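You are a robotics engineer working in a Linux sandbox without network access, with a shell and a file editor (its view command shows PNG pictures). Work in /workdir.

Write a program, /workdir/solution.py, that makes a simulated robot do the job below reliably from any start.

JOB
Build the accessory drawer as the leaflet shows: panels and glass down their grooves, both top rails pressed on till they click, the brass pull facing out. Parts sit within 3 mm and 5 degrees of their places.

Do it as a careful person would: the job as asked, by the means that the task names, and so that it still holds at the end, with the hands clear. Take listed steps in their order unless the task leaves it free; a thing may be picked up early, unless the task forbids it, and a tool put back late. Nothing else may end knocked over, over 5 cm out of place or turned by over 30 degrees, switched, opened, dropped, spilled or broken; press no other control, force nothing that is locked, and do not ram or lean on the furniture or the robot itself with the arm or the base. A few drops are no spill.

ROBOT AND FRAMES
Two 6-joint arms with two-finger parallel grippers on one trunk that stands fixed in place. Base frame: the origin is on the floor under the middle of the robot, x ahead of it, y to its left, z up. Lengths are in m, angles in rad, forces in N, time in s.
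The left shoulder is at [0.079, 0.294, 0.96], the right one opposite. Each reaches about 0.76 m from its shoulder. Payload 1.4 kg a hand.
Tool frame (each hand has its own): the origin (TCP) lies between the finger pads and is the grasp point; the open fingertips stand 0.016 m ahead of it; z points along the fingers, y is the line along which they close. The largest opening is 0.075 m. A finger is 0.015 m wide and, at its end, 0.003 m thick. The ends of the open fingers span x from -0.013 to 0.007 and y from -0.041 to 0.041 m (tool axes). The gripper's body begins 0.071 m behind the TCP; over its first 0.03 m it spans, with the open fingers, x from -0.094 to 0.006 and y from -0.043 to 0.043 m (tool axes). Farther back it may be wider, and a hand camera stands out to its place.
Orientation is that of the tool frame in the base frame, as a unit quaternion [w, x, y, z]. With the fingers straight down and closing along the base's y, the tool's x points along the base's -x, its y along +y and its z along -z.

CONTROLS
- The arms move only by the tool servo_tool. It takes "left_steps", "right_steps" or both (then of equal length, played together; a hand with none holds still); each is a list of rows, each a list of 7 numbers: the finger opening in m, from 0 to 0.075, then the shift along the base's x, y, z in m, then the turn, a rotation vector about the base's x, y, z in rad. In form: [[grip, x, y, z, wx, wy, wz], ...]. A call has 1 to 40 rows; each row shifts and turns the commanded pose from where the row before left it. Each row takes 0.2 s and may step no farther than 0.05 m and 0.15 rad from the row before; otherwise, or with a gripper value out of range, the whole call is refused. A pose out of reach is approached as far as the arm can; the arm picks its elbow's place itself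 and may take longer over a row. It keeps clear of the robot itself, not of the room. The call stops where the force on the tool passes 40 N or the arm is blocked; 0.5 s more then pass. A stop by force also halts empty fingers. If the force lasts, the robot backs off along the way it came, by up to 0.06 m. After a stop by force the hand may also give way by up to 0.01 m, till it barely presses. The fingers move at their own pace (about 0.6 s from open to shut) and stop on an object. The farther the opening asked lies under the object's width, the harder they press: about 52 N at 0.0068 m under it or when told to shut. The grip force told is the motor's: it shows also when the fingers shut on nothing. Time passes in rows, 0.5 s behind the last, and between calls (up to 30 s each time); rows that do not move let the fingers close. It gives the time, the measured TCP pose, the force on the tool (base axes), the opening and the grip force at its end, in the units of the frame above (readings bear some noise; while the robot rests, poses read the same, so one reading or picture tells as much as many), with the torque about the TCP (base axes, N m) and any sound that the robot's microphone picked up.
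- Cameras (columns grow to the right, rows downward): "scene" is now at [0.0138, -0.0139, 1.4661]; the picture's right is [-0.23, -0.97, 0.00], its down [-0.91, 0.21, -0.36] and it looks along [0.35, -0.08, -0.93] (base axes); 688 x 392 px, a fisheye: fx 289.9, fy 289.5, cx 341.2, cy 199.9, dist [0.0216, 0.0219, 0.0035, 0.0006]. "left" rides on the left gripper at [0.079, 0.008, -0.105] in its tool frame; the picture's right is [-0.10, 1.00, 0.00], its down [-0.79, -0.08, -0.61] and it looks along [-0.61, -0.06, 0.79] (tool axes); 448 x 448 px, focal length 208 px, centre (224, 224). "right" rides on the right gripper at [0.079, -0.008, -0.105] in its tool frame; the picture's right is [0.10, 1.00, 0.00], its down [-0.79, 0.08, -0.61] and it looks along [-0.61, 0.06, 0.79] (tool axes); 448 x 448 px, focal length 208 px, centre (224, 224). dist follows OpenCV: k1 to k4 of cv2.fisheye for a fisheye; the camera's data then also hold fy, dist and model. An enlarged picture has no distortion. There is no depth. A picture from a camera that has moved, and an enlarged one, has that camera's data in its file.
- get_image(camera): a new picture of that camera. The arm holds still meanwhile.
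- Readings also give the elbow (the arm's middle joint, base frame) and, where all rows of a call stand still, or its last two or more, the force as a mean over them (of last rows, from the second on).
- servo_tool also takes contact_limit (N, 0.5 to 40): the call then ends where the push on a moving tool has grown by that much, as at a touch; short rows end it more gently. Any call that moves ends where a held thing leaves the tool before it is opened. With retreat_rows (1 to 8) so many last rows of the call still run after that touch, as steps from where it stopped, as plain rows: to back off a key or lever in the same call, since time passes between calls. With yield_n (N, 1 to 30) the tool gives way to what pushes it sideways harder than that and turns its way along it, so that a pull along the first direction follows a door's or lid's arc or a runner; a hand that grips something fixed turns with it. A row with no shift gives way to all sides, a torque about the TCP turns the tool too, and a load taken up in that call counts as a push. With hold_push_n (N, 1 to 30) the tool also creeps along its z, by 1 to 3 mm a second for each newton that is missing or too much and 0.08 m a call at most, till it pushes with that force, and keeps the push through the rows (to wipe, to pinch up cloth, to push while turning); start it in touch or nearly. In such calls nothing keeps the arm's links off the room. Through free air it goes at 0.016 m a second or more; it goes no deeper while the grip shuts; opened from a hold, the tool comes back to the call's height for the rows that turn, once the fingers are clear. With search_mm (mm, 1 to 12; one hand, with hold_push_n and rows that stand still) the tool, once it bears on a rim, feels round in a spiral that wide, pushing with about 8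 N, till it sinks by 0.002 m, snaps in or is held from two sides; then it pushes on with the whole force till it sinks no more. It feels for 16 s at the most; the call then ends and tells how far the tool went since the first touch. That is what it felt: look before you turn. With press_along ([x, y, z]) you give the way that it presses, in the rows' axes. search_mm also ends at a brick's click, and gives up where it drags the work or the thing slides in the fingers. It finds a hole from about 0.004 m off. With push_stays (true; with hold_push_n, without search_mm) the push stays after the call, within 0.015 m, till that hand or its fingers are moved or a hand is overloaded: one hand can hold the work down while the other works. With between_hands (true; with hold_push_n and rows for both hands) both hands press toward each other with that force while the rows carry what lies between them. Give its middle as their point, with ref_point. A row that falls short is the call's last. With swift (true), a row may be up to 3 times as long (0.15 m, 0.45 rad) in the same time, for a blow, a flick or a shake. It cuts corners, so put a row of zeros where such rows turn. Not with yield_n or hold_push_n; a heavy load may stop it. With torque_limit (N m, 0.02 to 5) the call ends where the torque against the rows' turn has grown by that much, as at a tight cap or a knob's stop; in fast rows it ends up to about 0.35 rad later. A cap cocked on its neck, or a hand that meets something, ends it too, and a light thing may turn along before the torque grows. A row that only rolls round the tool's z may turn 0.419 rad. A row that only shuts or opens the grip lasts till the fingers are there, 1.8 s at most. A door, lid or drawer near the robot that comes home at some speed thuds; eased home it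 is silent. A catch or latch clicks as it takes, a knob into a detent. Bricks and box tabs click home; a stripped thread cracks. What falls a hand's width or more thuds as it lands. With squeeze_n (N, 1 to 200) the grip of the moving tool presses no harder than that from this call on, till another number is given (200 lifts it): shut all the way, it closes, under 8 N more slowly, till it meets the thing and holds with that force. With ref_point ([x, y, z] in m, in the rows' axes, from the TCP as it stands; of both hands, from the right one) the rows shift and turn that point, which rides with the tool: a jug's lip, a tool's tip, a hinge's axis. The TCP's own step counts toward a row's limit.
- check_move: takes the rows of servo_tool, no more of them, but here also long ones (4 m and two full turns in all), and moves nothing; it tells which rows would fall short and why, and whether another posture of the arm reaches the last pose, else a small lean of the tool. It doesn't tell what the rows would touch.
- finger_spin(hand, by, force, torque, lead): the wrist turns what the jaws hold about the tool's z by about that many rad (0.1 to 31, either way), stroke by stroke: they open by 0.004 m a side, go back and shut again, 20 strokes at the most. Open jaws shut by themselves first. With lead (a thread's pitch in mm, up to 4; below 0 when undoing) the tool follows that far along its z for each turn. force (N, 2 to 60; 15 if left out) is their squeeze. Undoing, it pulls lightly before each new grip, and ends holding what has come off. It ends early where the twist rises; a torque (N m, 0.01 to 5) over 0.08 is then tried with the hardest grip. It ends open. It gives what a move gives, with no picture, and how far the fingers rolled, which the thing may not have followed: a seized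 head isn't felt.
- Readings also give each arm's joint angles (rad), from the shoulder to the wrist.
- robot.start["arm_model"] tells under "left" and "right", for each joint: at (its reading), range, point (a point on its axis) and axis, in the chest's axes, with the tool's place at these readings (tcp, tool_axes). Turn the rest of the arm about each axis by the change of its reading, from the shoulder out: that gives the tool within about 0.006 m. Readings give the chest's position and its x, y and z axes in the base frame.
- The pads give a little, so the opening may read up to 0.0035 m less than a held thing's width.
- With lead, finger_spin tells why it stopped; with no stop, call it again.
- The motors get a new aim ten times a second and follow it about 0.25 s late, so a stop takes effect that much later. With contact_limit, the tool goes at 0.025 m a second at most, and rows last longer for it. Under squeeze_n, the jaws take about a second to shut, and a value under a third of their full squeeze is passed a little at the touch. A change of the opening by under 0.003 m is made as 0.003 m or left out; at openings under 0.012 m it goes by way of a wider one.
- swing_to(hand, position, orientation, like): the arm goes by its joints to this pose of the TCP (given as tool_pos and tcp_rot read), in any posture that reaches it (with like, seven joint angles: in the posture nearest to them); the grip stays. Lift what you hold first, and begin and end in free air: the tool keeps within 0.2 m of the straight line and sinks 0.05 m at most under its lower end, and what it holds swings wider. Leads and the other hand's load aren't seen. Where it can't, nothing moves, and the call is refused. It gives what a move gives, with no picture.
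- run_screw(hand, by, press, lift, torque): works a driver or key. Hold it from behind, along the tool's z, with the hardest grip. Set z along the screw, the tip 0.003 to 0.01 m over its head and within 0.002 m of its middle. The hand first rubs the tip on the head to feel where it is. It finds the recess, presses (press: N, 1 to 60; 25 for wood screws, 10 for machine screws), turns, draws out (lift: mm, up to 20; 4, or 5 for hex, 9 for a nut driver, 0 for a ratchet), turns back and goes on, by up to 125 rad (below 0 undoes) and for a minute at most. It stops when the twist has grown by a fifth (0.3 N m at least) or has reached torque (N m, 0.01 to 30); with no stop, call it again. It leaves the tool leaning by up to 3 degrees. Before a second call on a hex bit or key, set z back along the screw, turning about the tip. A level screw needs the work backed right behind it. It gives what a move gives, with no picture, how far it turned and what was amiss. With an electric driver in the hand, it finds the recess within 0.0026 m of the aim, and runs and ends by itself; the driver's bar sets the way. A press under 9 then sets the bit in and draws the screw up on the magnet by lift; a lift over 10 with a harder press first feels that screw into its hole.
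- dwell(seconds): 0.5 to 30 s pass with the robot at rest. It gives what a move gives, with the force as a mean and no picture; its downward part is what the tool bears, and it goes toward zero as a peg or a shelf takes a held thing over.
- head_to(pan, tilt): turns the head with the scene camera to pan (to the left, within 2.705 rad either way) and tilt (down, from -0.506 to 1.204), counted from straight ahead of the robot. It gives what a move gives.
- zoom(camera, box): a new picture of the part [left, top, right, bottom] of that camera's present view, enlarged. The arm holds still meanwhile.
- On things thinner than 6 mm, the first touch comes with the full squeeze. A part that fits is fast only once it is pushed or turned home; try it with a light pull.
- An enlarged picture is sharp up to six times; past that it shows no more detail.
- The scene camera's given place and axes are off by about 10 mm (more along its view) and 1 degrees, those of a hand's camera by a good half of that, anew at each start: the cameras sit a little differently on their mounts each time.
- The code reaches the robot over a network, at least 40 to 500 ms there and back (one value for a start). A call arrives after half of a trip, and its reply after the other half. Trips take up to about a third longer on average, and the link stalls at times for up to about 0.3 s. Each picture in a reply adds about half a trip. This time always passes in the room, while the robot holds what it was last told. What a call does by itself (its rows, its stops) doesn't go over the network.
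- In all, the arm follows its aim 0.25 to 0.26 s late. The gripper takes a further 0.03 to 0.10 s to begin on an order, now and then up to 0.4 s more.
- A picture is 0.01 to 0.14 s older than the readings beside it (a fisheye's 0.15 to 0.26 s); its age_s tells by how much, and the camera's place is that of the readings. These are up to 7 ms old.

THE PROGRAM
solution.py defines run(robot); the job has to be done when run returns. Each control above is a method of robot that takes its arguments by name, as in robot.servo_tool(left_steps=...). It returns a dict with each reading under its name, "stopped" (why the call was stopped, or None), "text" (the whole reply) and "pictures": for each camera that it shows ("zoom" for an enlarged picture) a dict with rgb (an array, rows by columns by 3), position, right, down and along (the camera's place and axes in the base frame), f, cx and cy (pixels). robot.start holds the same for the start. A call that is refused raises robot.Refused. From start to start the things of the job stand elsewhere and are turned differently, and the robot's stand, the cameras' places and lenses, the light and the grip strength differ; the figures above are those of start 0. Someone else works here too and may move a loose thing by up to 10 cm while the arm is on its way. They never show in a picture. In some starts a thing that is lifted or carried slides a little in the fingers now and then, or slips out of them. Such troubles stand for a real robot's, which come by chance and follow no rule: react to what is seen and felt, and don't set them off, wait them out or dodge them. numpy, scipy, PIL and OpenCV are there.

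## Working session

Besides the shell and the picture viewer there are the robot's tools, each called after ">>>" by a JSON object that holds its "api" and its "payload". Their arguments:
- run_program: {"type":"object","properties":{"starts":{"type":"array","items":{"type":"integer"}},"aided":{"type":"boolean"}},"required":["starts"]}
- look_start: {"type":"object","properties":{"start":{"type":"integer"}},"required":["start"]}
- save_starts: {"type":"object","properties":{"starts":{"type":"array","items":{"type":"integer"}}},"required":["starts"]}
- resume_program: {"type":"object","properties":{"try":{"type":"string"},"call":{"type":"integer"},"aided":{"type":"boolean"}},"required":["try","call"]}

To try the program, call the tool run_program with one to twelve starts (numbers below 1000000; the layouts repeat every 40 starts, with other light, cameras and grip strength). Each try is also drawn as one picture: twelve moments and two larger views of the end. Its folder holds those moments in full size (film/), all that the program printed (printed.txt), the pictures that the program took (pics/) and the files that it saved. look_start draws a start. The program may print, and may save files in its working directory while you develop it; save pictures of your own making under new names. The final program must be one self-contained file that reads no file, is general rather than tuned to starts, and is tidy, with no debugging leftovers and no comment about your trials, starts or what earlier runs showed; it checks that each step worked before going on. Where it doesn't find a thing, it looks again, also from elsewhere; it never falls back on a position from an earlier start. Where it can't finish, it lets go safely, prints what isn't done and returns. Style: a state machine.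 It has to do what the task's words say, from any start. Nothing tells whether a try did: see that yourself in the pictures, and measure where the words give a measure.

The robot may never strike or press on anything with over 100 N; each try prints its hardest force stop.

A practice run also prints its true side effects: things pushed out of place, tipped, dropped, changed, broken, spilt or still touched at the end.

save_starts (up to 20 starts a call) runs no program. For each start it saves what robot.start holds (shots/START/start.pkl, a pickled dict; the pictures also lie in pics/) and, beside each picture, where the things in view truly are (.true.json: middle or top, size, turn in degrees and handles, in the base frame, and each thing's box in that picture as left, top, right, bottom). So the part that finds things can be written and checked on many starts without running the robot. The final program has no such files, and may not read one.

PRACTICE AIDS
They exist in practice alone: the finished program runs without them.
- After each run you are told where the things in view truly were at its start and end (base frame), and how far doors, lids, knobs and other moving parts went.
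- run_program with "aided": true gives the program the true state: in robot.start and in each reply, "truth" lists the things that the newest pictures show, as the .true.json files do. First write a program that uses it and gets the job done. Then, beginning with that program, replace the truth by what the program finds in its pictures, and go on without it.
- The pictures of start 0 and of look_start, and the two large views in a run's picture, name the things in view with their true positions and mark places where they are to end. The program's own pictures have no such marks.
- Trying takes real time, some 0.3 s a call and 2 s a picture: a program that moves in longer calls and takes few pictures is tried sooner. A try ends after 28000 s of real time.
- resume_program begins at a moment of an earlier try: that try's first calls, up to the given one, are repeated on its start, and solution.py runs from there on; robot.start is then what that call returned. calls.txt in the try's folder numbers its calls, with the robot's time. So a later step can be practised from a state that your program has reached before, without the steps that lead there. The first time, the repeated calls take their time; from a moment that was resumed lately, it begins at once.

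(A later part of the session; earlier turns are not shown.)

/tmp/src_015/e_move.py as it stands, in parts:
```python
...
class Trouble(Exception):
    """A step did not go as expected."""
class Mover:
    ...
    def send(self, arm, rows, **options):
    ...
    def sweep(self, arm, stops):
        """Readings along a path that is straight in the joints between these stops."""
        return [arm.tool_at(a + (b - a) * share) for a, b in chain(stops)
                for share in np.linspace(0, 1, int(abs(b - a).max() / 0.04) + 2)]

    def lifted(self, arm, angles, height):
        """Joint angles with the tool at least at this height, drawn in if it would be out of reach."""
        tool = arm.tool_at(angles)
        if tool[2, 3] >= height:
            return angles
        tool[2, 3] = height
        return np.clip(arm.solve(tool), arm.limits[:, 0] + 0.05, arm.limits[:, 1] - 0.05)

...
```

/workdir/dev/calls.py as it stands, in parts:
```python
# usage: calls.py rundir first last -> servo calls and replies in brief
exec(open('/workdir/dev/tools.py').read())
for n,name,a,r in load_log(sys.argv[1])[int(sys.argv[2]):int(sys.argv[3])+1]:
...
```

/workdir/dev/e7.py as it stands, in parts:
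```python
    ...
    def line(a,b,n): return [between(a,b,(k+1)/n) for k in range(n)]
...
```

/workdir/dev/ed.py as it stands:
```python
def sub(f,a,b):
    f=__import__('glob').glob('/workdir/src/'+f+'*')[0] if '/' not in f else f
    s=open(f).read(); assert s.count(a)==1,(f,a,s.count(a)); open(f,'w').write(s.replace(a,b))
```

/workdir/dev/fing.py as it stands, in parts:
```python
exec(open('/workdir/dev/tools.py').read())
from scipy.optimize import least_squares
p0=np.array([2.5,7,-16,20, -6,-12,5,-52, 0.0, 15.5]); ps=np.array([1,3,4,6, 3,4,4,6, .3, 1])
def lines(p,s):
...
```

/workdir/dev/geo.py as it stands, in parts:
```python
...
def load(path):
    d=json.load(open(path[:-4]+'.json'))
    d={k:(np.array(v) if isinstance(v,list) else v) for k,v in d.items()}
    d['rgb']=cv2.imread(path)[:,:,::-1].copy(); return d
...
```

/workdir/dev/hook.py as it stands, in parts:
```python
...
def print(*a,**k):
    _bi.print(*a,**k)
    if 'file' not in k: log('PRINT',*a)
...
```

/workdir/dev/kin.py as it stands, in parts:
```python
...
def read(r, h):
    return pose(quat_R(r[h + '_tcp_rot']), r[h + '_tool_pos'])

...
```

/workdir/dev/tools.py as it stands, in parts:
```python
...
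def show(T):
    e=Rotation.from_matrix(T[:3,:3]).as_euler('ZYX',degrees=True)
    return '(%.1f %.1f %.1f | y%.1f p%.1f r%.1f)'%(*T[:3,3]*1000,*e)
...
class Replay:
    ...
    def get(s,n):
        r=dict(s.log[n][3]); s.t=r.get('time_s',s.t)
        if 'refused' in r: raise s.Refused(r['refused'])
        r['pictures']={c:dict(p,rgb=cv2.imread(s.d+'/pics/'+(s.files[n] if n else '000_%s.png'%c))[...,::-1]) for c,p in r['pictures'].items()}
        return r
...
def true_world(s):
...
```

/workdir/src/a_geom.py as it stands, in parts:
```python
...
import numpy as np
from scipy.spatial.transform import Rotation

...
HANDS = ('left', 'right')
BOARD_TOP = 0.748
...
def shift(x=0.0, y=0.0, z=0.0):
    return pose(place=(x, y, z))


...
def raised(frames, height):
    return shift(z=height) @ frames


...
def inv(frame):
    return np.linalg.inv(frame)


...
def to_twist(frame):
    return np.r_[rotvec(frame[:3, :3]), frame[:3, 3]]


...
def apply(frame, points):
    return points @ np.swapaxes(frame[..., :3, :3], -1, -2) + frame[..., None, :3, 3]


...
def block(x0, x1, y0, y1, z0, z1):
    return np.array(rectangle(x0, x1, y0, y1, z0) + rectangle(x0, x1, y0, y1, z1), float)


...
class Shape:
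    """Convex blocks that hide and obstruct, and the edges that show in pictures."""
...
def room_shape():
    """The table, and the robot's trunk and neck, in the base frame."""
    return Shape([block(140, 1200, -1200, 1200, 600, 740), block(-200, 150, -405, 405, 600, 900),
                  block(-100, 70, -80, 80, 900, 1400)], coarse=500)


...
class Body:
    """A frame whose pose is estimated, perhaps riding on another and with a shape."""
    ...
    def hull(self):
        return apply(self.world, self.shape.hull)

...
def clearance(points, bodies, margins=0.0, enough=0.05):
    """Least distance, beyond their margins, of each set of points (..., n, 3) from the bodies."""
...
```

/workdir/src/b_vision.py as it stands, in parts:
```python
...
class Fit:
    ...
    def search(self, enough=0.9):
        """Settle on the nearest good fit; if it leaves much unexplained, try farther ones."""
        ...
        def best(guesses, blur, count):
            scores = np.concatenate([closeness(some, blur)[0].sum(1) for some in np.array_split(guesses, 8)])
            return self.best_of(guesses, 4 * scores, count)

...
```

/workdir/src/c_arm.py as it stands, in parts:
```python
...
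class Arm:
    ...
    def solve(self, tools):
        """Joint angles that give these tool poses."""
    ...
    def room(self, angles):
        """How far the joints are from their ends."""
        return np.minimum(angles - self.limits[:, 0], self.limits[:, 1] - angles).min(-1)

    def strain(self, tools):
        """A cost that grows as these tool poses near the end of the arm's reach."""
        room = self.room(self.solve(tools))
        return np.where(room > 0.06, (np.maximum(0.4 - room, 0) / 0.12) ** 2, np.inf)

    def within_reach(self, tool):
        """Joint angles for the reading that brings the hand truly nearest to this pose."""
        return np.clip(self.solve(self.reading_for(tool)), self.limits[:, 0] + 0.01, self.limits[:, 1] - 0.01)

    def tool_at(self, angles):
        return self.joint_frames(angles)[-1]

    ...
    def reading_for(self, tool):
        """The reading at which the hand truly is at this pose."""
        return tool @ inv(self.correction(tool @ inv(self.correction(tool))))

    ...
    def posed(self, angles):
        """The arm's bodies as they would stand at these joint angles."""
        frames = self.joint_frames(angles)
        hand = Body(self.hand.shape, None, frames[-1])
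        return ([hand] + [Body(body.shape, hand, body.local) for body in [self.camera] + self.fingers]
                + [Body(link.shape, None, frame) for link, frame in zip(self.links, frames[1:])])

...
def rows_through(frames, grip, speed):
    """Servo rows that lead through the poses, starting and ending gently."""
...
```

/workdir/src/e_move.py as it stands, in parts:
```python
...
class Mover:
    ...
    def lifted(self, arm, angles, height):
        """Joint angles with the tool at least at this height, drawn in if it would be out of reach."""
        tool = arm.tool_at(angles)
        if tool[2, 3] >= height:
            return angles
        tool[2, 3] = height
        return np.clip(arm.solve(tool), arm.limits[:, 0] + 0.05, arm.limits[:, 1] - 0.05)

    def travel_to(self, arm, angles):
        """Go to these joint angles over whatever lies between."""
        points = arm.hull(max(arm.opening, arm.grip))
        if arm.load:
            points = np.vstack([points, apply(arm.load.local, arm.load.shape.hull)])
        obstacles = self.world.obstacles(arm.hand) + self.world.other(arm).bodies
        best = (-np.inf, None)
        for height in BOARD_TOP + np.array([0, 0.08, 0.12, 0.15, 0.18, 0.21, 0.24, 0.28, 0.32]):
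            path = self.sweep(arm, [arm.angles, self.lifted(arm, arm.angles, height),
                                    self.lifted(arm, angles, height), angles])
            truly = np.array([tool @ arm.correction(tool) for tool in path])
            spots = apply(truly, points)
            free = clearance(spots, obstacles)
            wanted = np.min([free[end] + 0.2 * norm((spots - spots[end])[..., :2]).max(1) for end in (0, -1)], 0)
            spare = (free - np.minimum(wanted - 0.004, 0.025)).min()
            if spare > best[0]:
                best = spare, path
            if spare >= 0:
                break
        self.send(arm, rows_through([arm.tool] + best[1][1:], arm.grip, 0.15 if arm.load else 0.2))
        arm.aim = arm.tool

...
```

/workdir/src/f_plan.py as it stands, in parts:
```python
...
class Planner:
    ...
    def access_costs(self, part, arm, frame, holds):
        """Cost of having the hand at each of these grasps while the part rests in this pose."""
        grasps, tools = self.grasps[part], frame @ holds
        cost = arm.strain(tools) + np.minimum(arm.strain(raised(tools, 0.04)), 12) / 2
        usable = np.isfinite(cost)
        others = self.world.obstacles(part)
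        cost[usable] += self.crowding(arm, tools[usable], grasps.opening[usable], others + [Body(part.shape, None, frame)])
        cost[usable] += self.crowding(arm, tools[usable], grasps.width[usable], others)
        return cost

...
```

```bash
cd /workdir && export OMP_NUM_THREADS=1 && sed -n 60,100p dev/tools.py; cat > dev/selfc.py <<'E'
exec(open('/workdir/dev/tools.py').read())
import re
d=pickle.load(open('runs/017_start9/self.pkl','rb'))
w=true_world(9)
rows=[]
for name,fr,g,r in d:
    arm=w.arms[HANDS.index(name)]
    s=r.get(name+' hand would fall short')
    if not s: rows.append((name,None,fr[39],g)); continue
    m=re.search(r'\(row (\d+): ([^;]*)',s)
    k=int(m.group(1))
    if 'body' in m.group(2) and k>7: rows.append((name,k,fr[k],g))
    elif k>7: rows.append((name,None,fr[k-1],g))
import matplotlib; 
E
python3 -c "import matplotlib" ; sed -i '$d' dev/selfc.py; cat >> dev/selfc.py <<'E'
im=np.full((900,1200,3),255,np.uint8)
for name,k,T,g in rows:
    arm=w.arms[HANDS.index(name)]
    for f,s in zip(arm.fingers,(1,-1)): f.local=shift(y=s*g/2)
    B=arm.posed(arm.solve(T))
    use=B[:4]
    P=np.vstack([b.hull for b in use]); lab=np.concatenate([[i]*len(b.hull) for i,b in enumerate(use)])
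    i=P[:,0].argmin(); p=P[i]
    col=[(0,0,255),(0,160,0),(255,0,0),(255,0,0)][lab[i]] if k else (180,180,180)
    cv2.circle(im,(int(600-p[1]*1000),int(300-p[0]*1000)),2,col,-1)
    cv2.circle(im,(int(200+p[0]*2000),int(850-(p[2]-0.7)*1000)),2,col,-1)
for x in (0,.05,.1,.15,.2,.25):
    cv2.line(im,(0,int(300-x*1000)),(1200,int(300-x*1000)),(220,220,220)); cv2.line(im,(int(200+x*2000),400),(int(200+x*2000),900),(220,220,220))
for z in (.8,.9,1,1.1): cv2.line(im,(0,int(850-(z-.7)*1000)),(1200,int(850-(z-.7)*1000)),(220,220,220))
for y in np.arange(-.5,.6,.1): cv2.line(im,(int(600-y*1000),0),(int(600-y*1000),330),(220,220,220))
cv2.imwrite('/tmp/a.png',im)
print(sum(k is not None for _,k,_,_ in rows),len(rows))
E
python3 dev/selfc.py
```

```text
log=print
def det_sets():
    class O: start=pickle.load(open('/workdir/shots/0/start.pkl','rb'))
    for s,head,L,pics,T in pickle.load(open('/workdir/dev/det.pkl','rb')):
        w=World(O); w.arms=[]; w.head.local=head
        for p in w.parts[:4]: p.found=True
        for b,l in zip(w.things,L): b.local=l
        yield s,w,[View(p,w.head) for p in pics],[(t,View(p,w.head),f) for t,p,f in T]
def crop(im,view,body,m=15):
    px=view.project(body.box)[0]; c=(px.min(0)+px.max(0))/2; h=(px.max(0)-px.min(0)).max()/2+m
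    k=im.shape[0]/view.size[1]
    return cv2.getRectSubPix(im,(int(2*h*k),)*2,tuple(map(float,c*k)))
def true_world(s):
    class O: start=pickle.load(open('/workdir/shots/%d/start.pkl'%s,'rb'))
    w=World(O); P={}
    for t in true_things(s):
        n=t['name'][:2]; T=flat_pose(*t['centre'][:2],(t['yaw']+(90 if n in('si','to') else 0))*DEG,t['centre'][2])
        if n=='br': T=shift(z=.001)@T@pose(rot_x(t['tilt']*DEG))
        if n=='to': T=shift(z=.001)@T
        P.setdefault(n,[]).append(T)
    w.board.local=P['ba'][0]@inv(w.parts[0].rack); w.board.local[2,3]=BOARD_TOP
    w.drawer.local=P['dr'][0]; w.drawer.local[2,3]=BOARD_TOP
    for p,T in zip(w.parts,P['ba']+P['si']+P['gl']+(P['to']*2)[:2]+P['br']): p.local=T; p.found=True
    if len(P['to'])==1: w.parts[5].found=False
    return w
_RP={}
def load_case(c):
    R=_RP.setdefault(c['d'],None) or Replay(c['d']); _RP[c['d']]=R
    if not hasattr(R,'w') or not isinstance(R.__dict__.get('w'),World): R.w=World(R)
    w=R.w; B=[w.head,w.board,w.drawer]+w.parts+[b for a in w.arms for b in a.bodies]
    for b,l,p in zip(B,c['local'],c['parent']): b.expect(l,spread(0,0)); b.parent=None if p is None else B[p]
    for p,f,dn in zip(w.parts,c['found'],c['done']): p.found=f; p.done=dn
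    for a,t,l in zip(w.arms,c['tool'],c['load']): a.tool=t; a.load=B[l] if l else None
    views=[View(list(R.get(n)['pictures'].values())[0],B[k]) for n,k in zip(c['ns'],c['cams'])]
    return w,B,views
405 520Traceback (most recent call last):
  File "<string>", line 1, in <module>
    import matplotlib
ModuleNotFoundError: No module named 'matplotlib'
```

View /tmp/a.png

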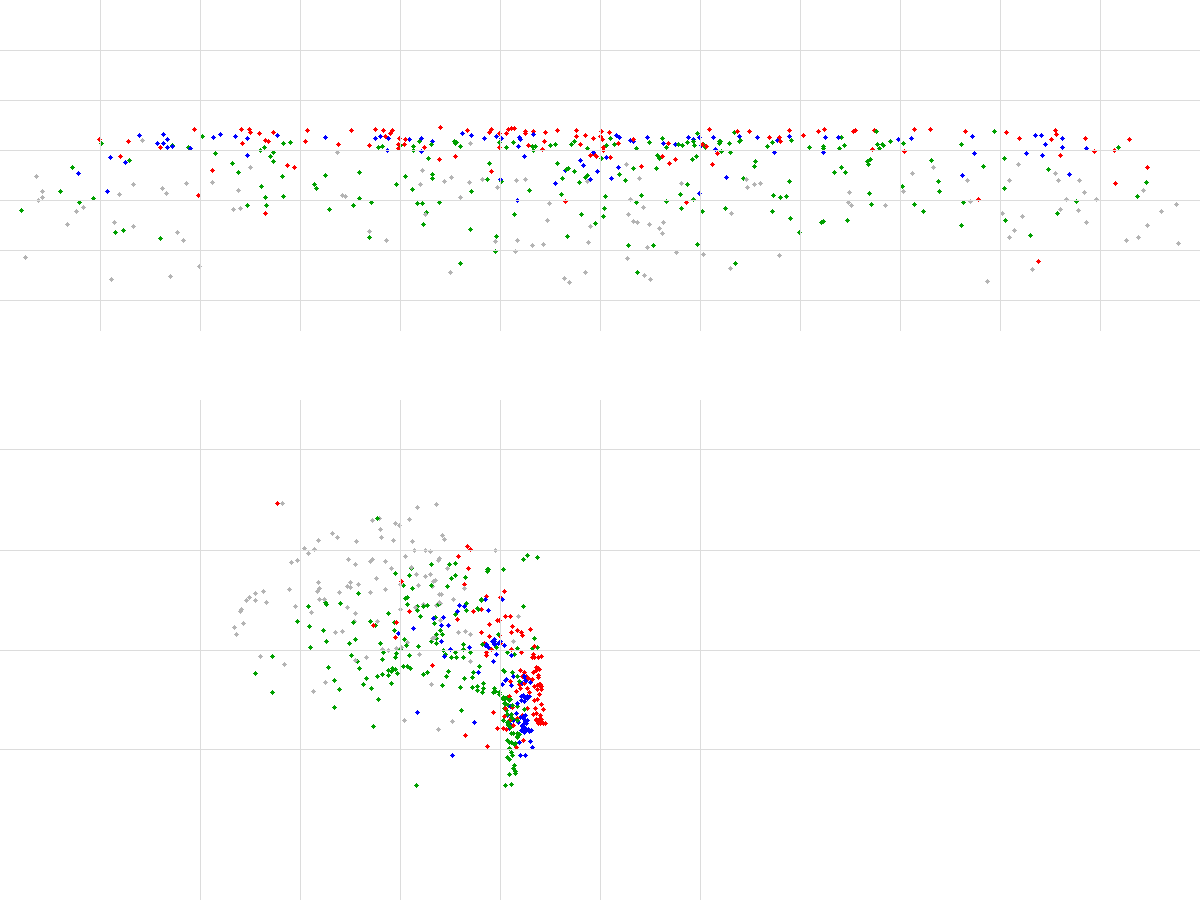

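```bash
cd /workdir && export OMP_NUM_THREADS=1 && cat >> dev/selfc.py <<'E'
H=[]
for name,k,T,g in rows:
    arm=w.arms[HANDS.index(name)]
    H.append((k is not None,apply(T,arm.hull(g)),T,name))
for X,Y,Z in [(150,405,900),(170,405,890),(170,500,890),(172,500,880),(172,500,870),(175,500,900),(175,520,885)]:
    b=Body(Shape([block(-200,X,-Y,Y,600,Z),block(-100,70,-80,80,900,1400)],coarse=500))
    c=np.array([clearance(P,[b]) for h,P,_,_ in H])*1000; hit=np.array([h for h,_,_,_ in H])
    print(X,Y,Z,'hit pct',np.percentile(c[hit],[1,10,50,90,97,100]).round(0),'free',np.percentile(c[~hit],[0,10,50]).round(0))
for i in np.flatnonzero(hit&(c>5)): print(H[i][3],c[i].round(0),show(H[i][2]),w.arms[HANDS.index(H[i][3])].solve(H[i][2]).round(2))
E
python3 dev/selfc.py
```

```text
405 520
150 405 900 hit pct [-39. -16.   7.  20.  22.  42.] free [-46. -15.   4.]
170 405 890 hit pct [-34. -20. -10.   2.  14.  23.] free [-46. -13.  -6.]
170 500 890 hit pct [-36. -23. -11.  -1.   2.  23.] free [-48. -31.  -7.]
172 500 880 hit pct [-30. -20. -11.  -1.   4.  30.] free [-48. -31.   3.]
172 500 870 hit pct [-30. -18.  -9.   1.  14.  40.] free [-48. -30.   8.]
175 500 900 hit pct [-44. -30. -17.  -6.  -3.  18.] free [-48. -35. -16.]
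175 520 885 hit pct [-38. -24. -14.  -4.  -1.  25.] free [-56. -35.  -2.]
left 19.0 (275.0 287.5 900.0 | y-171.4 p45.6 r180.0) [-0.2  -0.8   2.54  0.64 -0.25 -0.25]
left 13.0 (245.0 339.3 840.0 | y-169.3 p22.2 r180.0) [ 0.21 -0.39  2.48  0.67  0.01  0.03]
left 9.0 (235.0 281.5 840.0 | y-167.0 p23.8 r180.0) [-0.16 -0.48  2.53  0.71 -0.15 -0.36]
left 5.0 (195.0 284.3 900.0 | y122.2 p42.8 r180.0) [ 0.52 -0.68  2.41  1.38  0.75  1.51]
left 13.0 (205.0 241.7 900.0 | y136.5 p48.0 r-180.0) [ 0.09 -1.12  2.58  1.05  0.59  0.65]
right 25.0 (275.0 -330.6 900.0 | y174.2 p42.6 r180.0) [-0.16 -0.76  2.51  0.65 -0.04 -0.05]
right 22.0 (235.0 -228.0 900.0 | y177.9 p43.9 r180.0) [ 0.69 -0.84  2.51  0.84  0.48  0.57]
right 20.0 (205.0 -252.9 840.0 | y-170.3 p-2.8 r-180.0) [ 0.28 -0.07  2.26  1.   -0.01  0.11]
```

```bash
cd /workdir && export OMP_NUM_THREADS=1 && python3 - <<'E'
exec(open('dev/ed.py').read())
sub('a_',"block(-200, 150, -405, 405, 600, 900)","block(-200, 176, -450, 450, 600, 885)")
sub('a_',"from scipy.spatial.transform import Rotation","from scipy.optimize import least_squares\nfrom scipy.spatial.transform import Rotation")
sub('c_','''        return np.clip(self.solve(self.reading_for(tool)), self.limits[:, 0] + 0.01, self.limits[:, 1] - 0.01)
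''','''        return self.nearest_angles(self.reading_for(tool))

    def nearest_angles(self, tool):
        """Joint angles for this reading, or for the nearest that the joints allow."""
        angles, bounds = self.solve(tool), (self.limits + [0.02, -0.02]).T
        if self.room(angles) > 0.02:
            return angles
        return least_squares(lambda tried: to_twist(inv(tool) @ self.tool_at(tried)) * np.repeat([0.15, 1], 3),
                             np.clip(angles, *bounds), bounds=bounds, method='dogbox', max_nfev=8).x
''')
sub('e_','''        """Joint angles with the tool at least at this height, drawn in if it would be out of reach."""
        tool = arm.tool_at(angles)
        if tool[2, 3] >= height:
            return angles
        tool[2, 3] = height
        return np.clip(arm.solve(tool), arm.limits[:, 0] + 0.05, arm.limits[:, 1] - 0.05)
''','''        """Stops on the way straight up from these joint angles, until the tool is at this height."""
        tool = arm.tool_at(angles)
        rises = np.arange(height - tool[2, 3], 0, -0.04)[::-1]
        return [angles] + [arm.nearest_angles(raised(tool, rise)) for rise in rises]
''')
sub('e_','''        best = (-np.inf, None)
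        for height in BOARD_TOP + np.array([0, 0.08, 0.12, 0.15, 0.18, 0.21, 0.24, 0.28, 0.32]):
            path = self.sweep(arm, [arm.angles, self.lifted(arm, arm.angles, height),
                                    self.lifted(arm, angles, height), angles])
''','''        best = (-0.022, None)
        for height in BOARD_TOP + np.array([0, 0.08, 0.12, 0.15, 0.18, 0.21, 0.24, 0.28, 0.32]):
            path = self.sweep(arm, self.lifted(arm, arm.angles, height) + self.lifted(arm, angles, height)[::-1])
''')
sub('e_','''        self.send(arm, rows_through([arm.tool] + best[1][1:]''','''        if best[1] is None:
            raise Trouble('the %s arm has no free way' % arm.name)
        self.send(arm, rows_through([arm.tool] + best[1][1:]''')
sub('f_',"np.minimum(arm.strain(raised(tools, 0.04)), 12) / 2","np.minimum(arm.strain(raised(tools, 0.04)), 30) / 2")
E
cat dev/path.py; grep -n -E "TASK|PRINT|CARRY|LIFT" runs/016_start6/dbg.txt | head -20
```

```text
# usage: path.py rundir n -> clearance along the rows of call n
exec(open('/workdir/dev/tools.py').read())
d=sys.argv[1]; N=int(sys.argv[2])
exec(compile(open(d+'/solution.py').read(),'solution.py','exec'))
R=Replay(d); Recorder=lambda r:r; log=lambda *a:None
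def pre(m,arm,rows,**k):
    if R.n!=N-1: return
    T=arm.tool; obs=m.world.obstacles(arm.hand)
    for row in rows:
        T=pose(rot(row[4:])@T[:3,:3],T[:3,3]+row[1:4]); H=T@arm.correction(T)
        _bi.print(show(H),'hand %.0f'%(clearance(apply(H,arm.hull(arm.opening)),obs)/MM),arm.load and 'load %.0f'%(clearance(apply(H@arm.load.local,arm.load.shape.hull),obs)/MM),arm.solve(T))
    _bi.print(R.log[N][3]['text'][:200], R.log[N][3]['time_s']-R.log[N-1][3]['time_s'])
_wrap(Mover,'send',None,pre)
R.log=R.log[:N+1]
try: run(R)
except EndOfLog: pass
20:TASK drawer floor right to board take (139.0 -99.0 76.0 | y-0.0 p0.0 r180.0) goal (0.0 -50.0 0.0 | y-30.0 p0.0 r0.0) (10,)
47:TASK back panel right to drawer floor take (-22.5 0.0 22.9 | y180.0 p28.0 r180.0) goal (0.0 99.0 51.6 | y180.0 p0.0 r0.0) ()
55:59 115s LIFT
57:62 117s CARRY
92:TASK first side panel right to drawer floor take (-40.7 0.0 21.9 | y180.0 p42.0 r180.0) goal (139.0 0.0 51.6 | y90.0 p0.0 r0.0) ()
102:113 206s LIFT
104:116 208s CARRY
113:PRINT align: the first side panel or its place is not where it should be
119:135 246s CARRY
148:PRINT check: the first side panel does not sit in its place
163:TASK first side panel right to drawer floor take (-1.9 0.0 22.6 | y180.0 p7.0 r180.0) goal (139.0 0.0 51.6 | y90.0 p0.0 r0.0) ()
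171:PRINT grasp: the fingers did not shut squarely on the first side panel
184:TASK first side panel right to drawer floor take (-1.9 0.0 22.6 | y180.0 p7.0 r180.0) goal (139.0 0.0 51.6 | y90.0 p0.0 r0.0) ()
192:PRINT grasp: the fingers did not shut squarely on the first side panel
204:TASK first side panel right to drawer floor take (-1.9 0.0 22.6 | y180.0 p7.0 r180.0) goal (139.0 0.0 51.6 | y90.0 p0.0 r0.0) ()
212:PRINT grasp: the fingers did not shut squarely on the first side panel
225:TASK first side panel right to drawer floor take (-1.9 0.0 22.6 | y180.0 p7.0 r180.0) goal (139.0 0.0 51.6 | y90.0 p0.0 r0.0) ()
233:PRINT grasp: the fingers did not shut squarely on the first side panel
245:TASK first side panel right to drawer floor take (-1.9 0.0 22.6 | y180.0 p7.0 r180.0) goal (139.0 0.0 51.6 | y90.0 p0.0 r0.0) ()
253:PRINT grasp: the fingers did not shut squarely on the first side panel
```

```bash
cd /workdir && sed -n 148,172p runs/016_start6/dbg.txt | cut -c1-170; ls runs/016_start6 runs/016_start6/film | head -30
```

```text
PRINT check: the first side panel does not sit in its place
177 321s RECOVER
   grip 0.0322
179 329s LOOK_ROUND
   184 best drawer floor 0.85 (479.7 -150.7 748.0 | y-113.7 p-0.0 r0.0)
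   184 best first side panel 0.60 (429.1 -264.8 793.5 | y-23.7 p0.1 r-0.8)
   185 best first side panel 0.14 (566.1 87.1 783.6 | y0.0 p-0.0 r-0.6)
   186 best first side panel 0.87 (327.0 -341.1 784.2 | y89.9 p-0.1 r6.2)
   186 best second side panel 0.94 (567.3 151.2 783.6 | y0.0 p-0.0 r0.1)
   186 best glass pane 0.85 (536.8 -344.5 783.6 | y-0.1 p-0.0 r-0.2)
   186 best first top rail 0.95 (539.8 227.3 758.3 | y179.8 p0.6 r-0.3)
   186 best second top rail 0.86 (492.0 -460.3 756.8 | y175.5 p2.2 r19.0)
   186 best brass pull 0.59 (508.1 281.7 756.2 | y-113.8 p-0.4 r17.0)
   187 best brass pull 0.79 (507.9 282.0 756.3 | y-113.5 p-0.6 r16.7)
187 339s PLAN
TASK first side panel right to drawer floor take (-1.9 0.0 22.6 | y180.0 p7.0 r180.0) goal (139.0 0.0 51.6 | y90.0 p0.0 r0.0) ()
187 339s APPROACH
   189 obsn r[1.8 -0.6 0.1|6.7 2.0 -2.3] M 72 T 77 d[-0.7 0.0 0.2|-0.0 -3.7 0.0]
189 353s DESCEND
   191 obsn r[1.9 -0.7 0.2|6.2 2.6 -2.1] M 70 T 74 d[0.3 0.0 0.2|0.0 -2.2 0.0]
   193 obsn r[1.8 -0.9 0.1|6.3 1.6 -2.2] M 75 T 50 d[0.1 -0.0 -0.1|-0.1 0.2 -0.0]
193 362s GRASP
   grip 0.0
PRINT grasp: the fingers did not shut squarely on the first side panel
194 366s RECOVER
runs/016_start6:
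calls.txt
dbg.txt
film
film.png
log.pkl
pics
printed.txt
solution.py

runs/016_start6/film:
00_0s.png
01_26s.png
02_59s.png
03_85s.png
04_118s.png
05_149s.png
06_179s.png
07_229s.png
08_297s.png
09_372s.png
10_463s.png
11_550s.png
```

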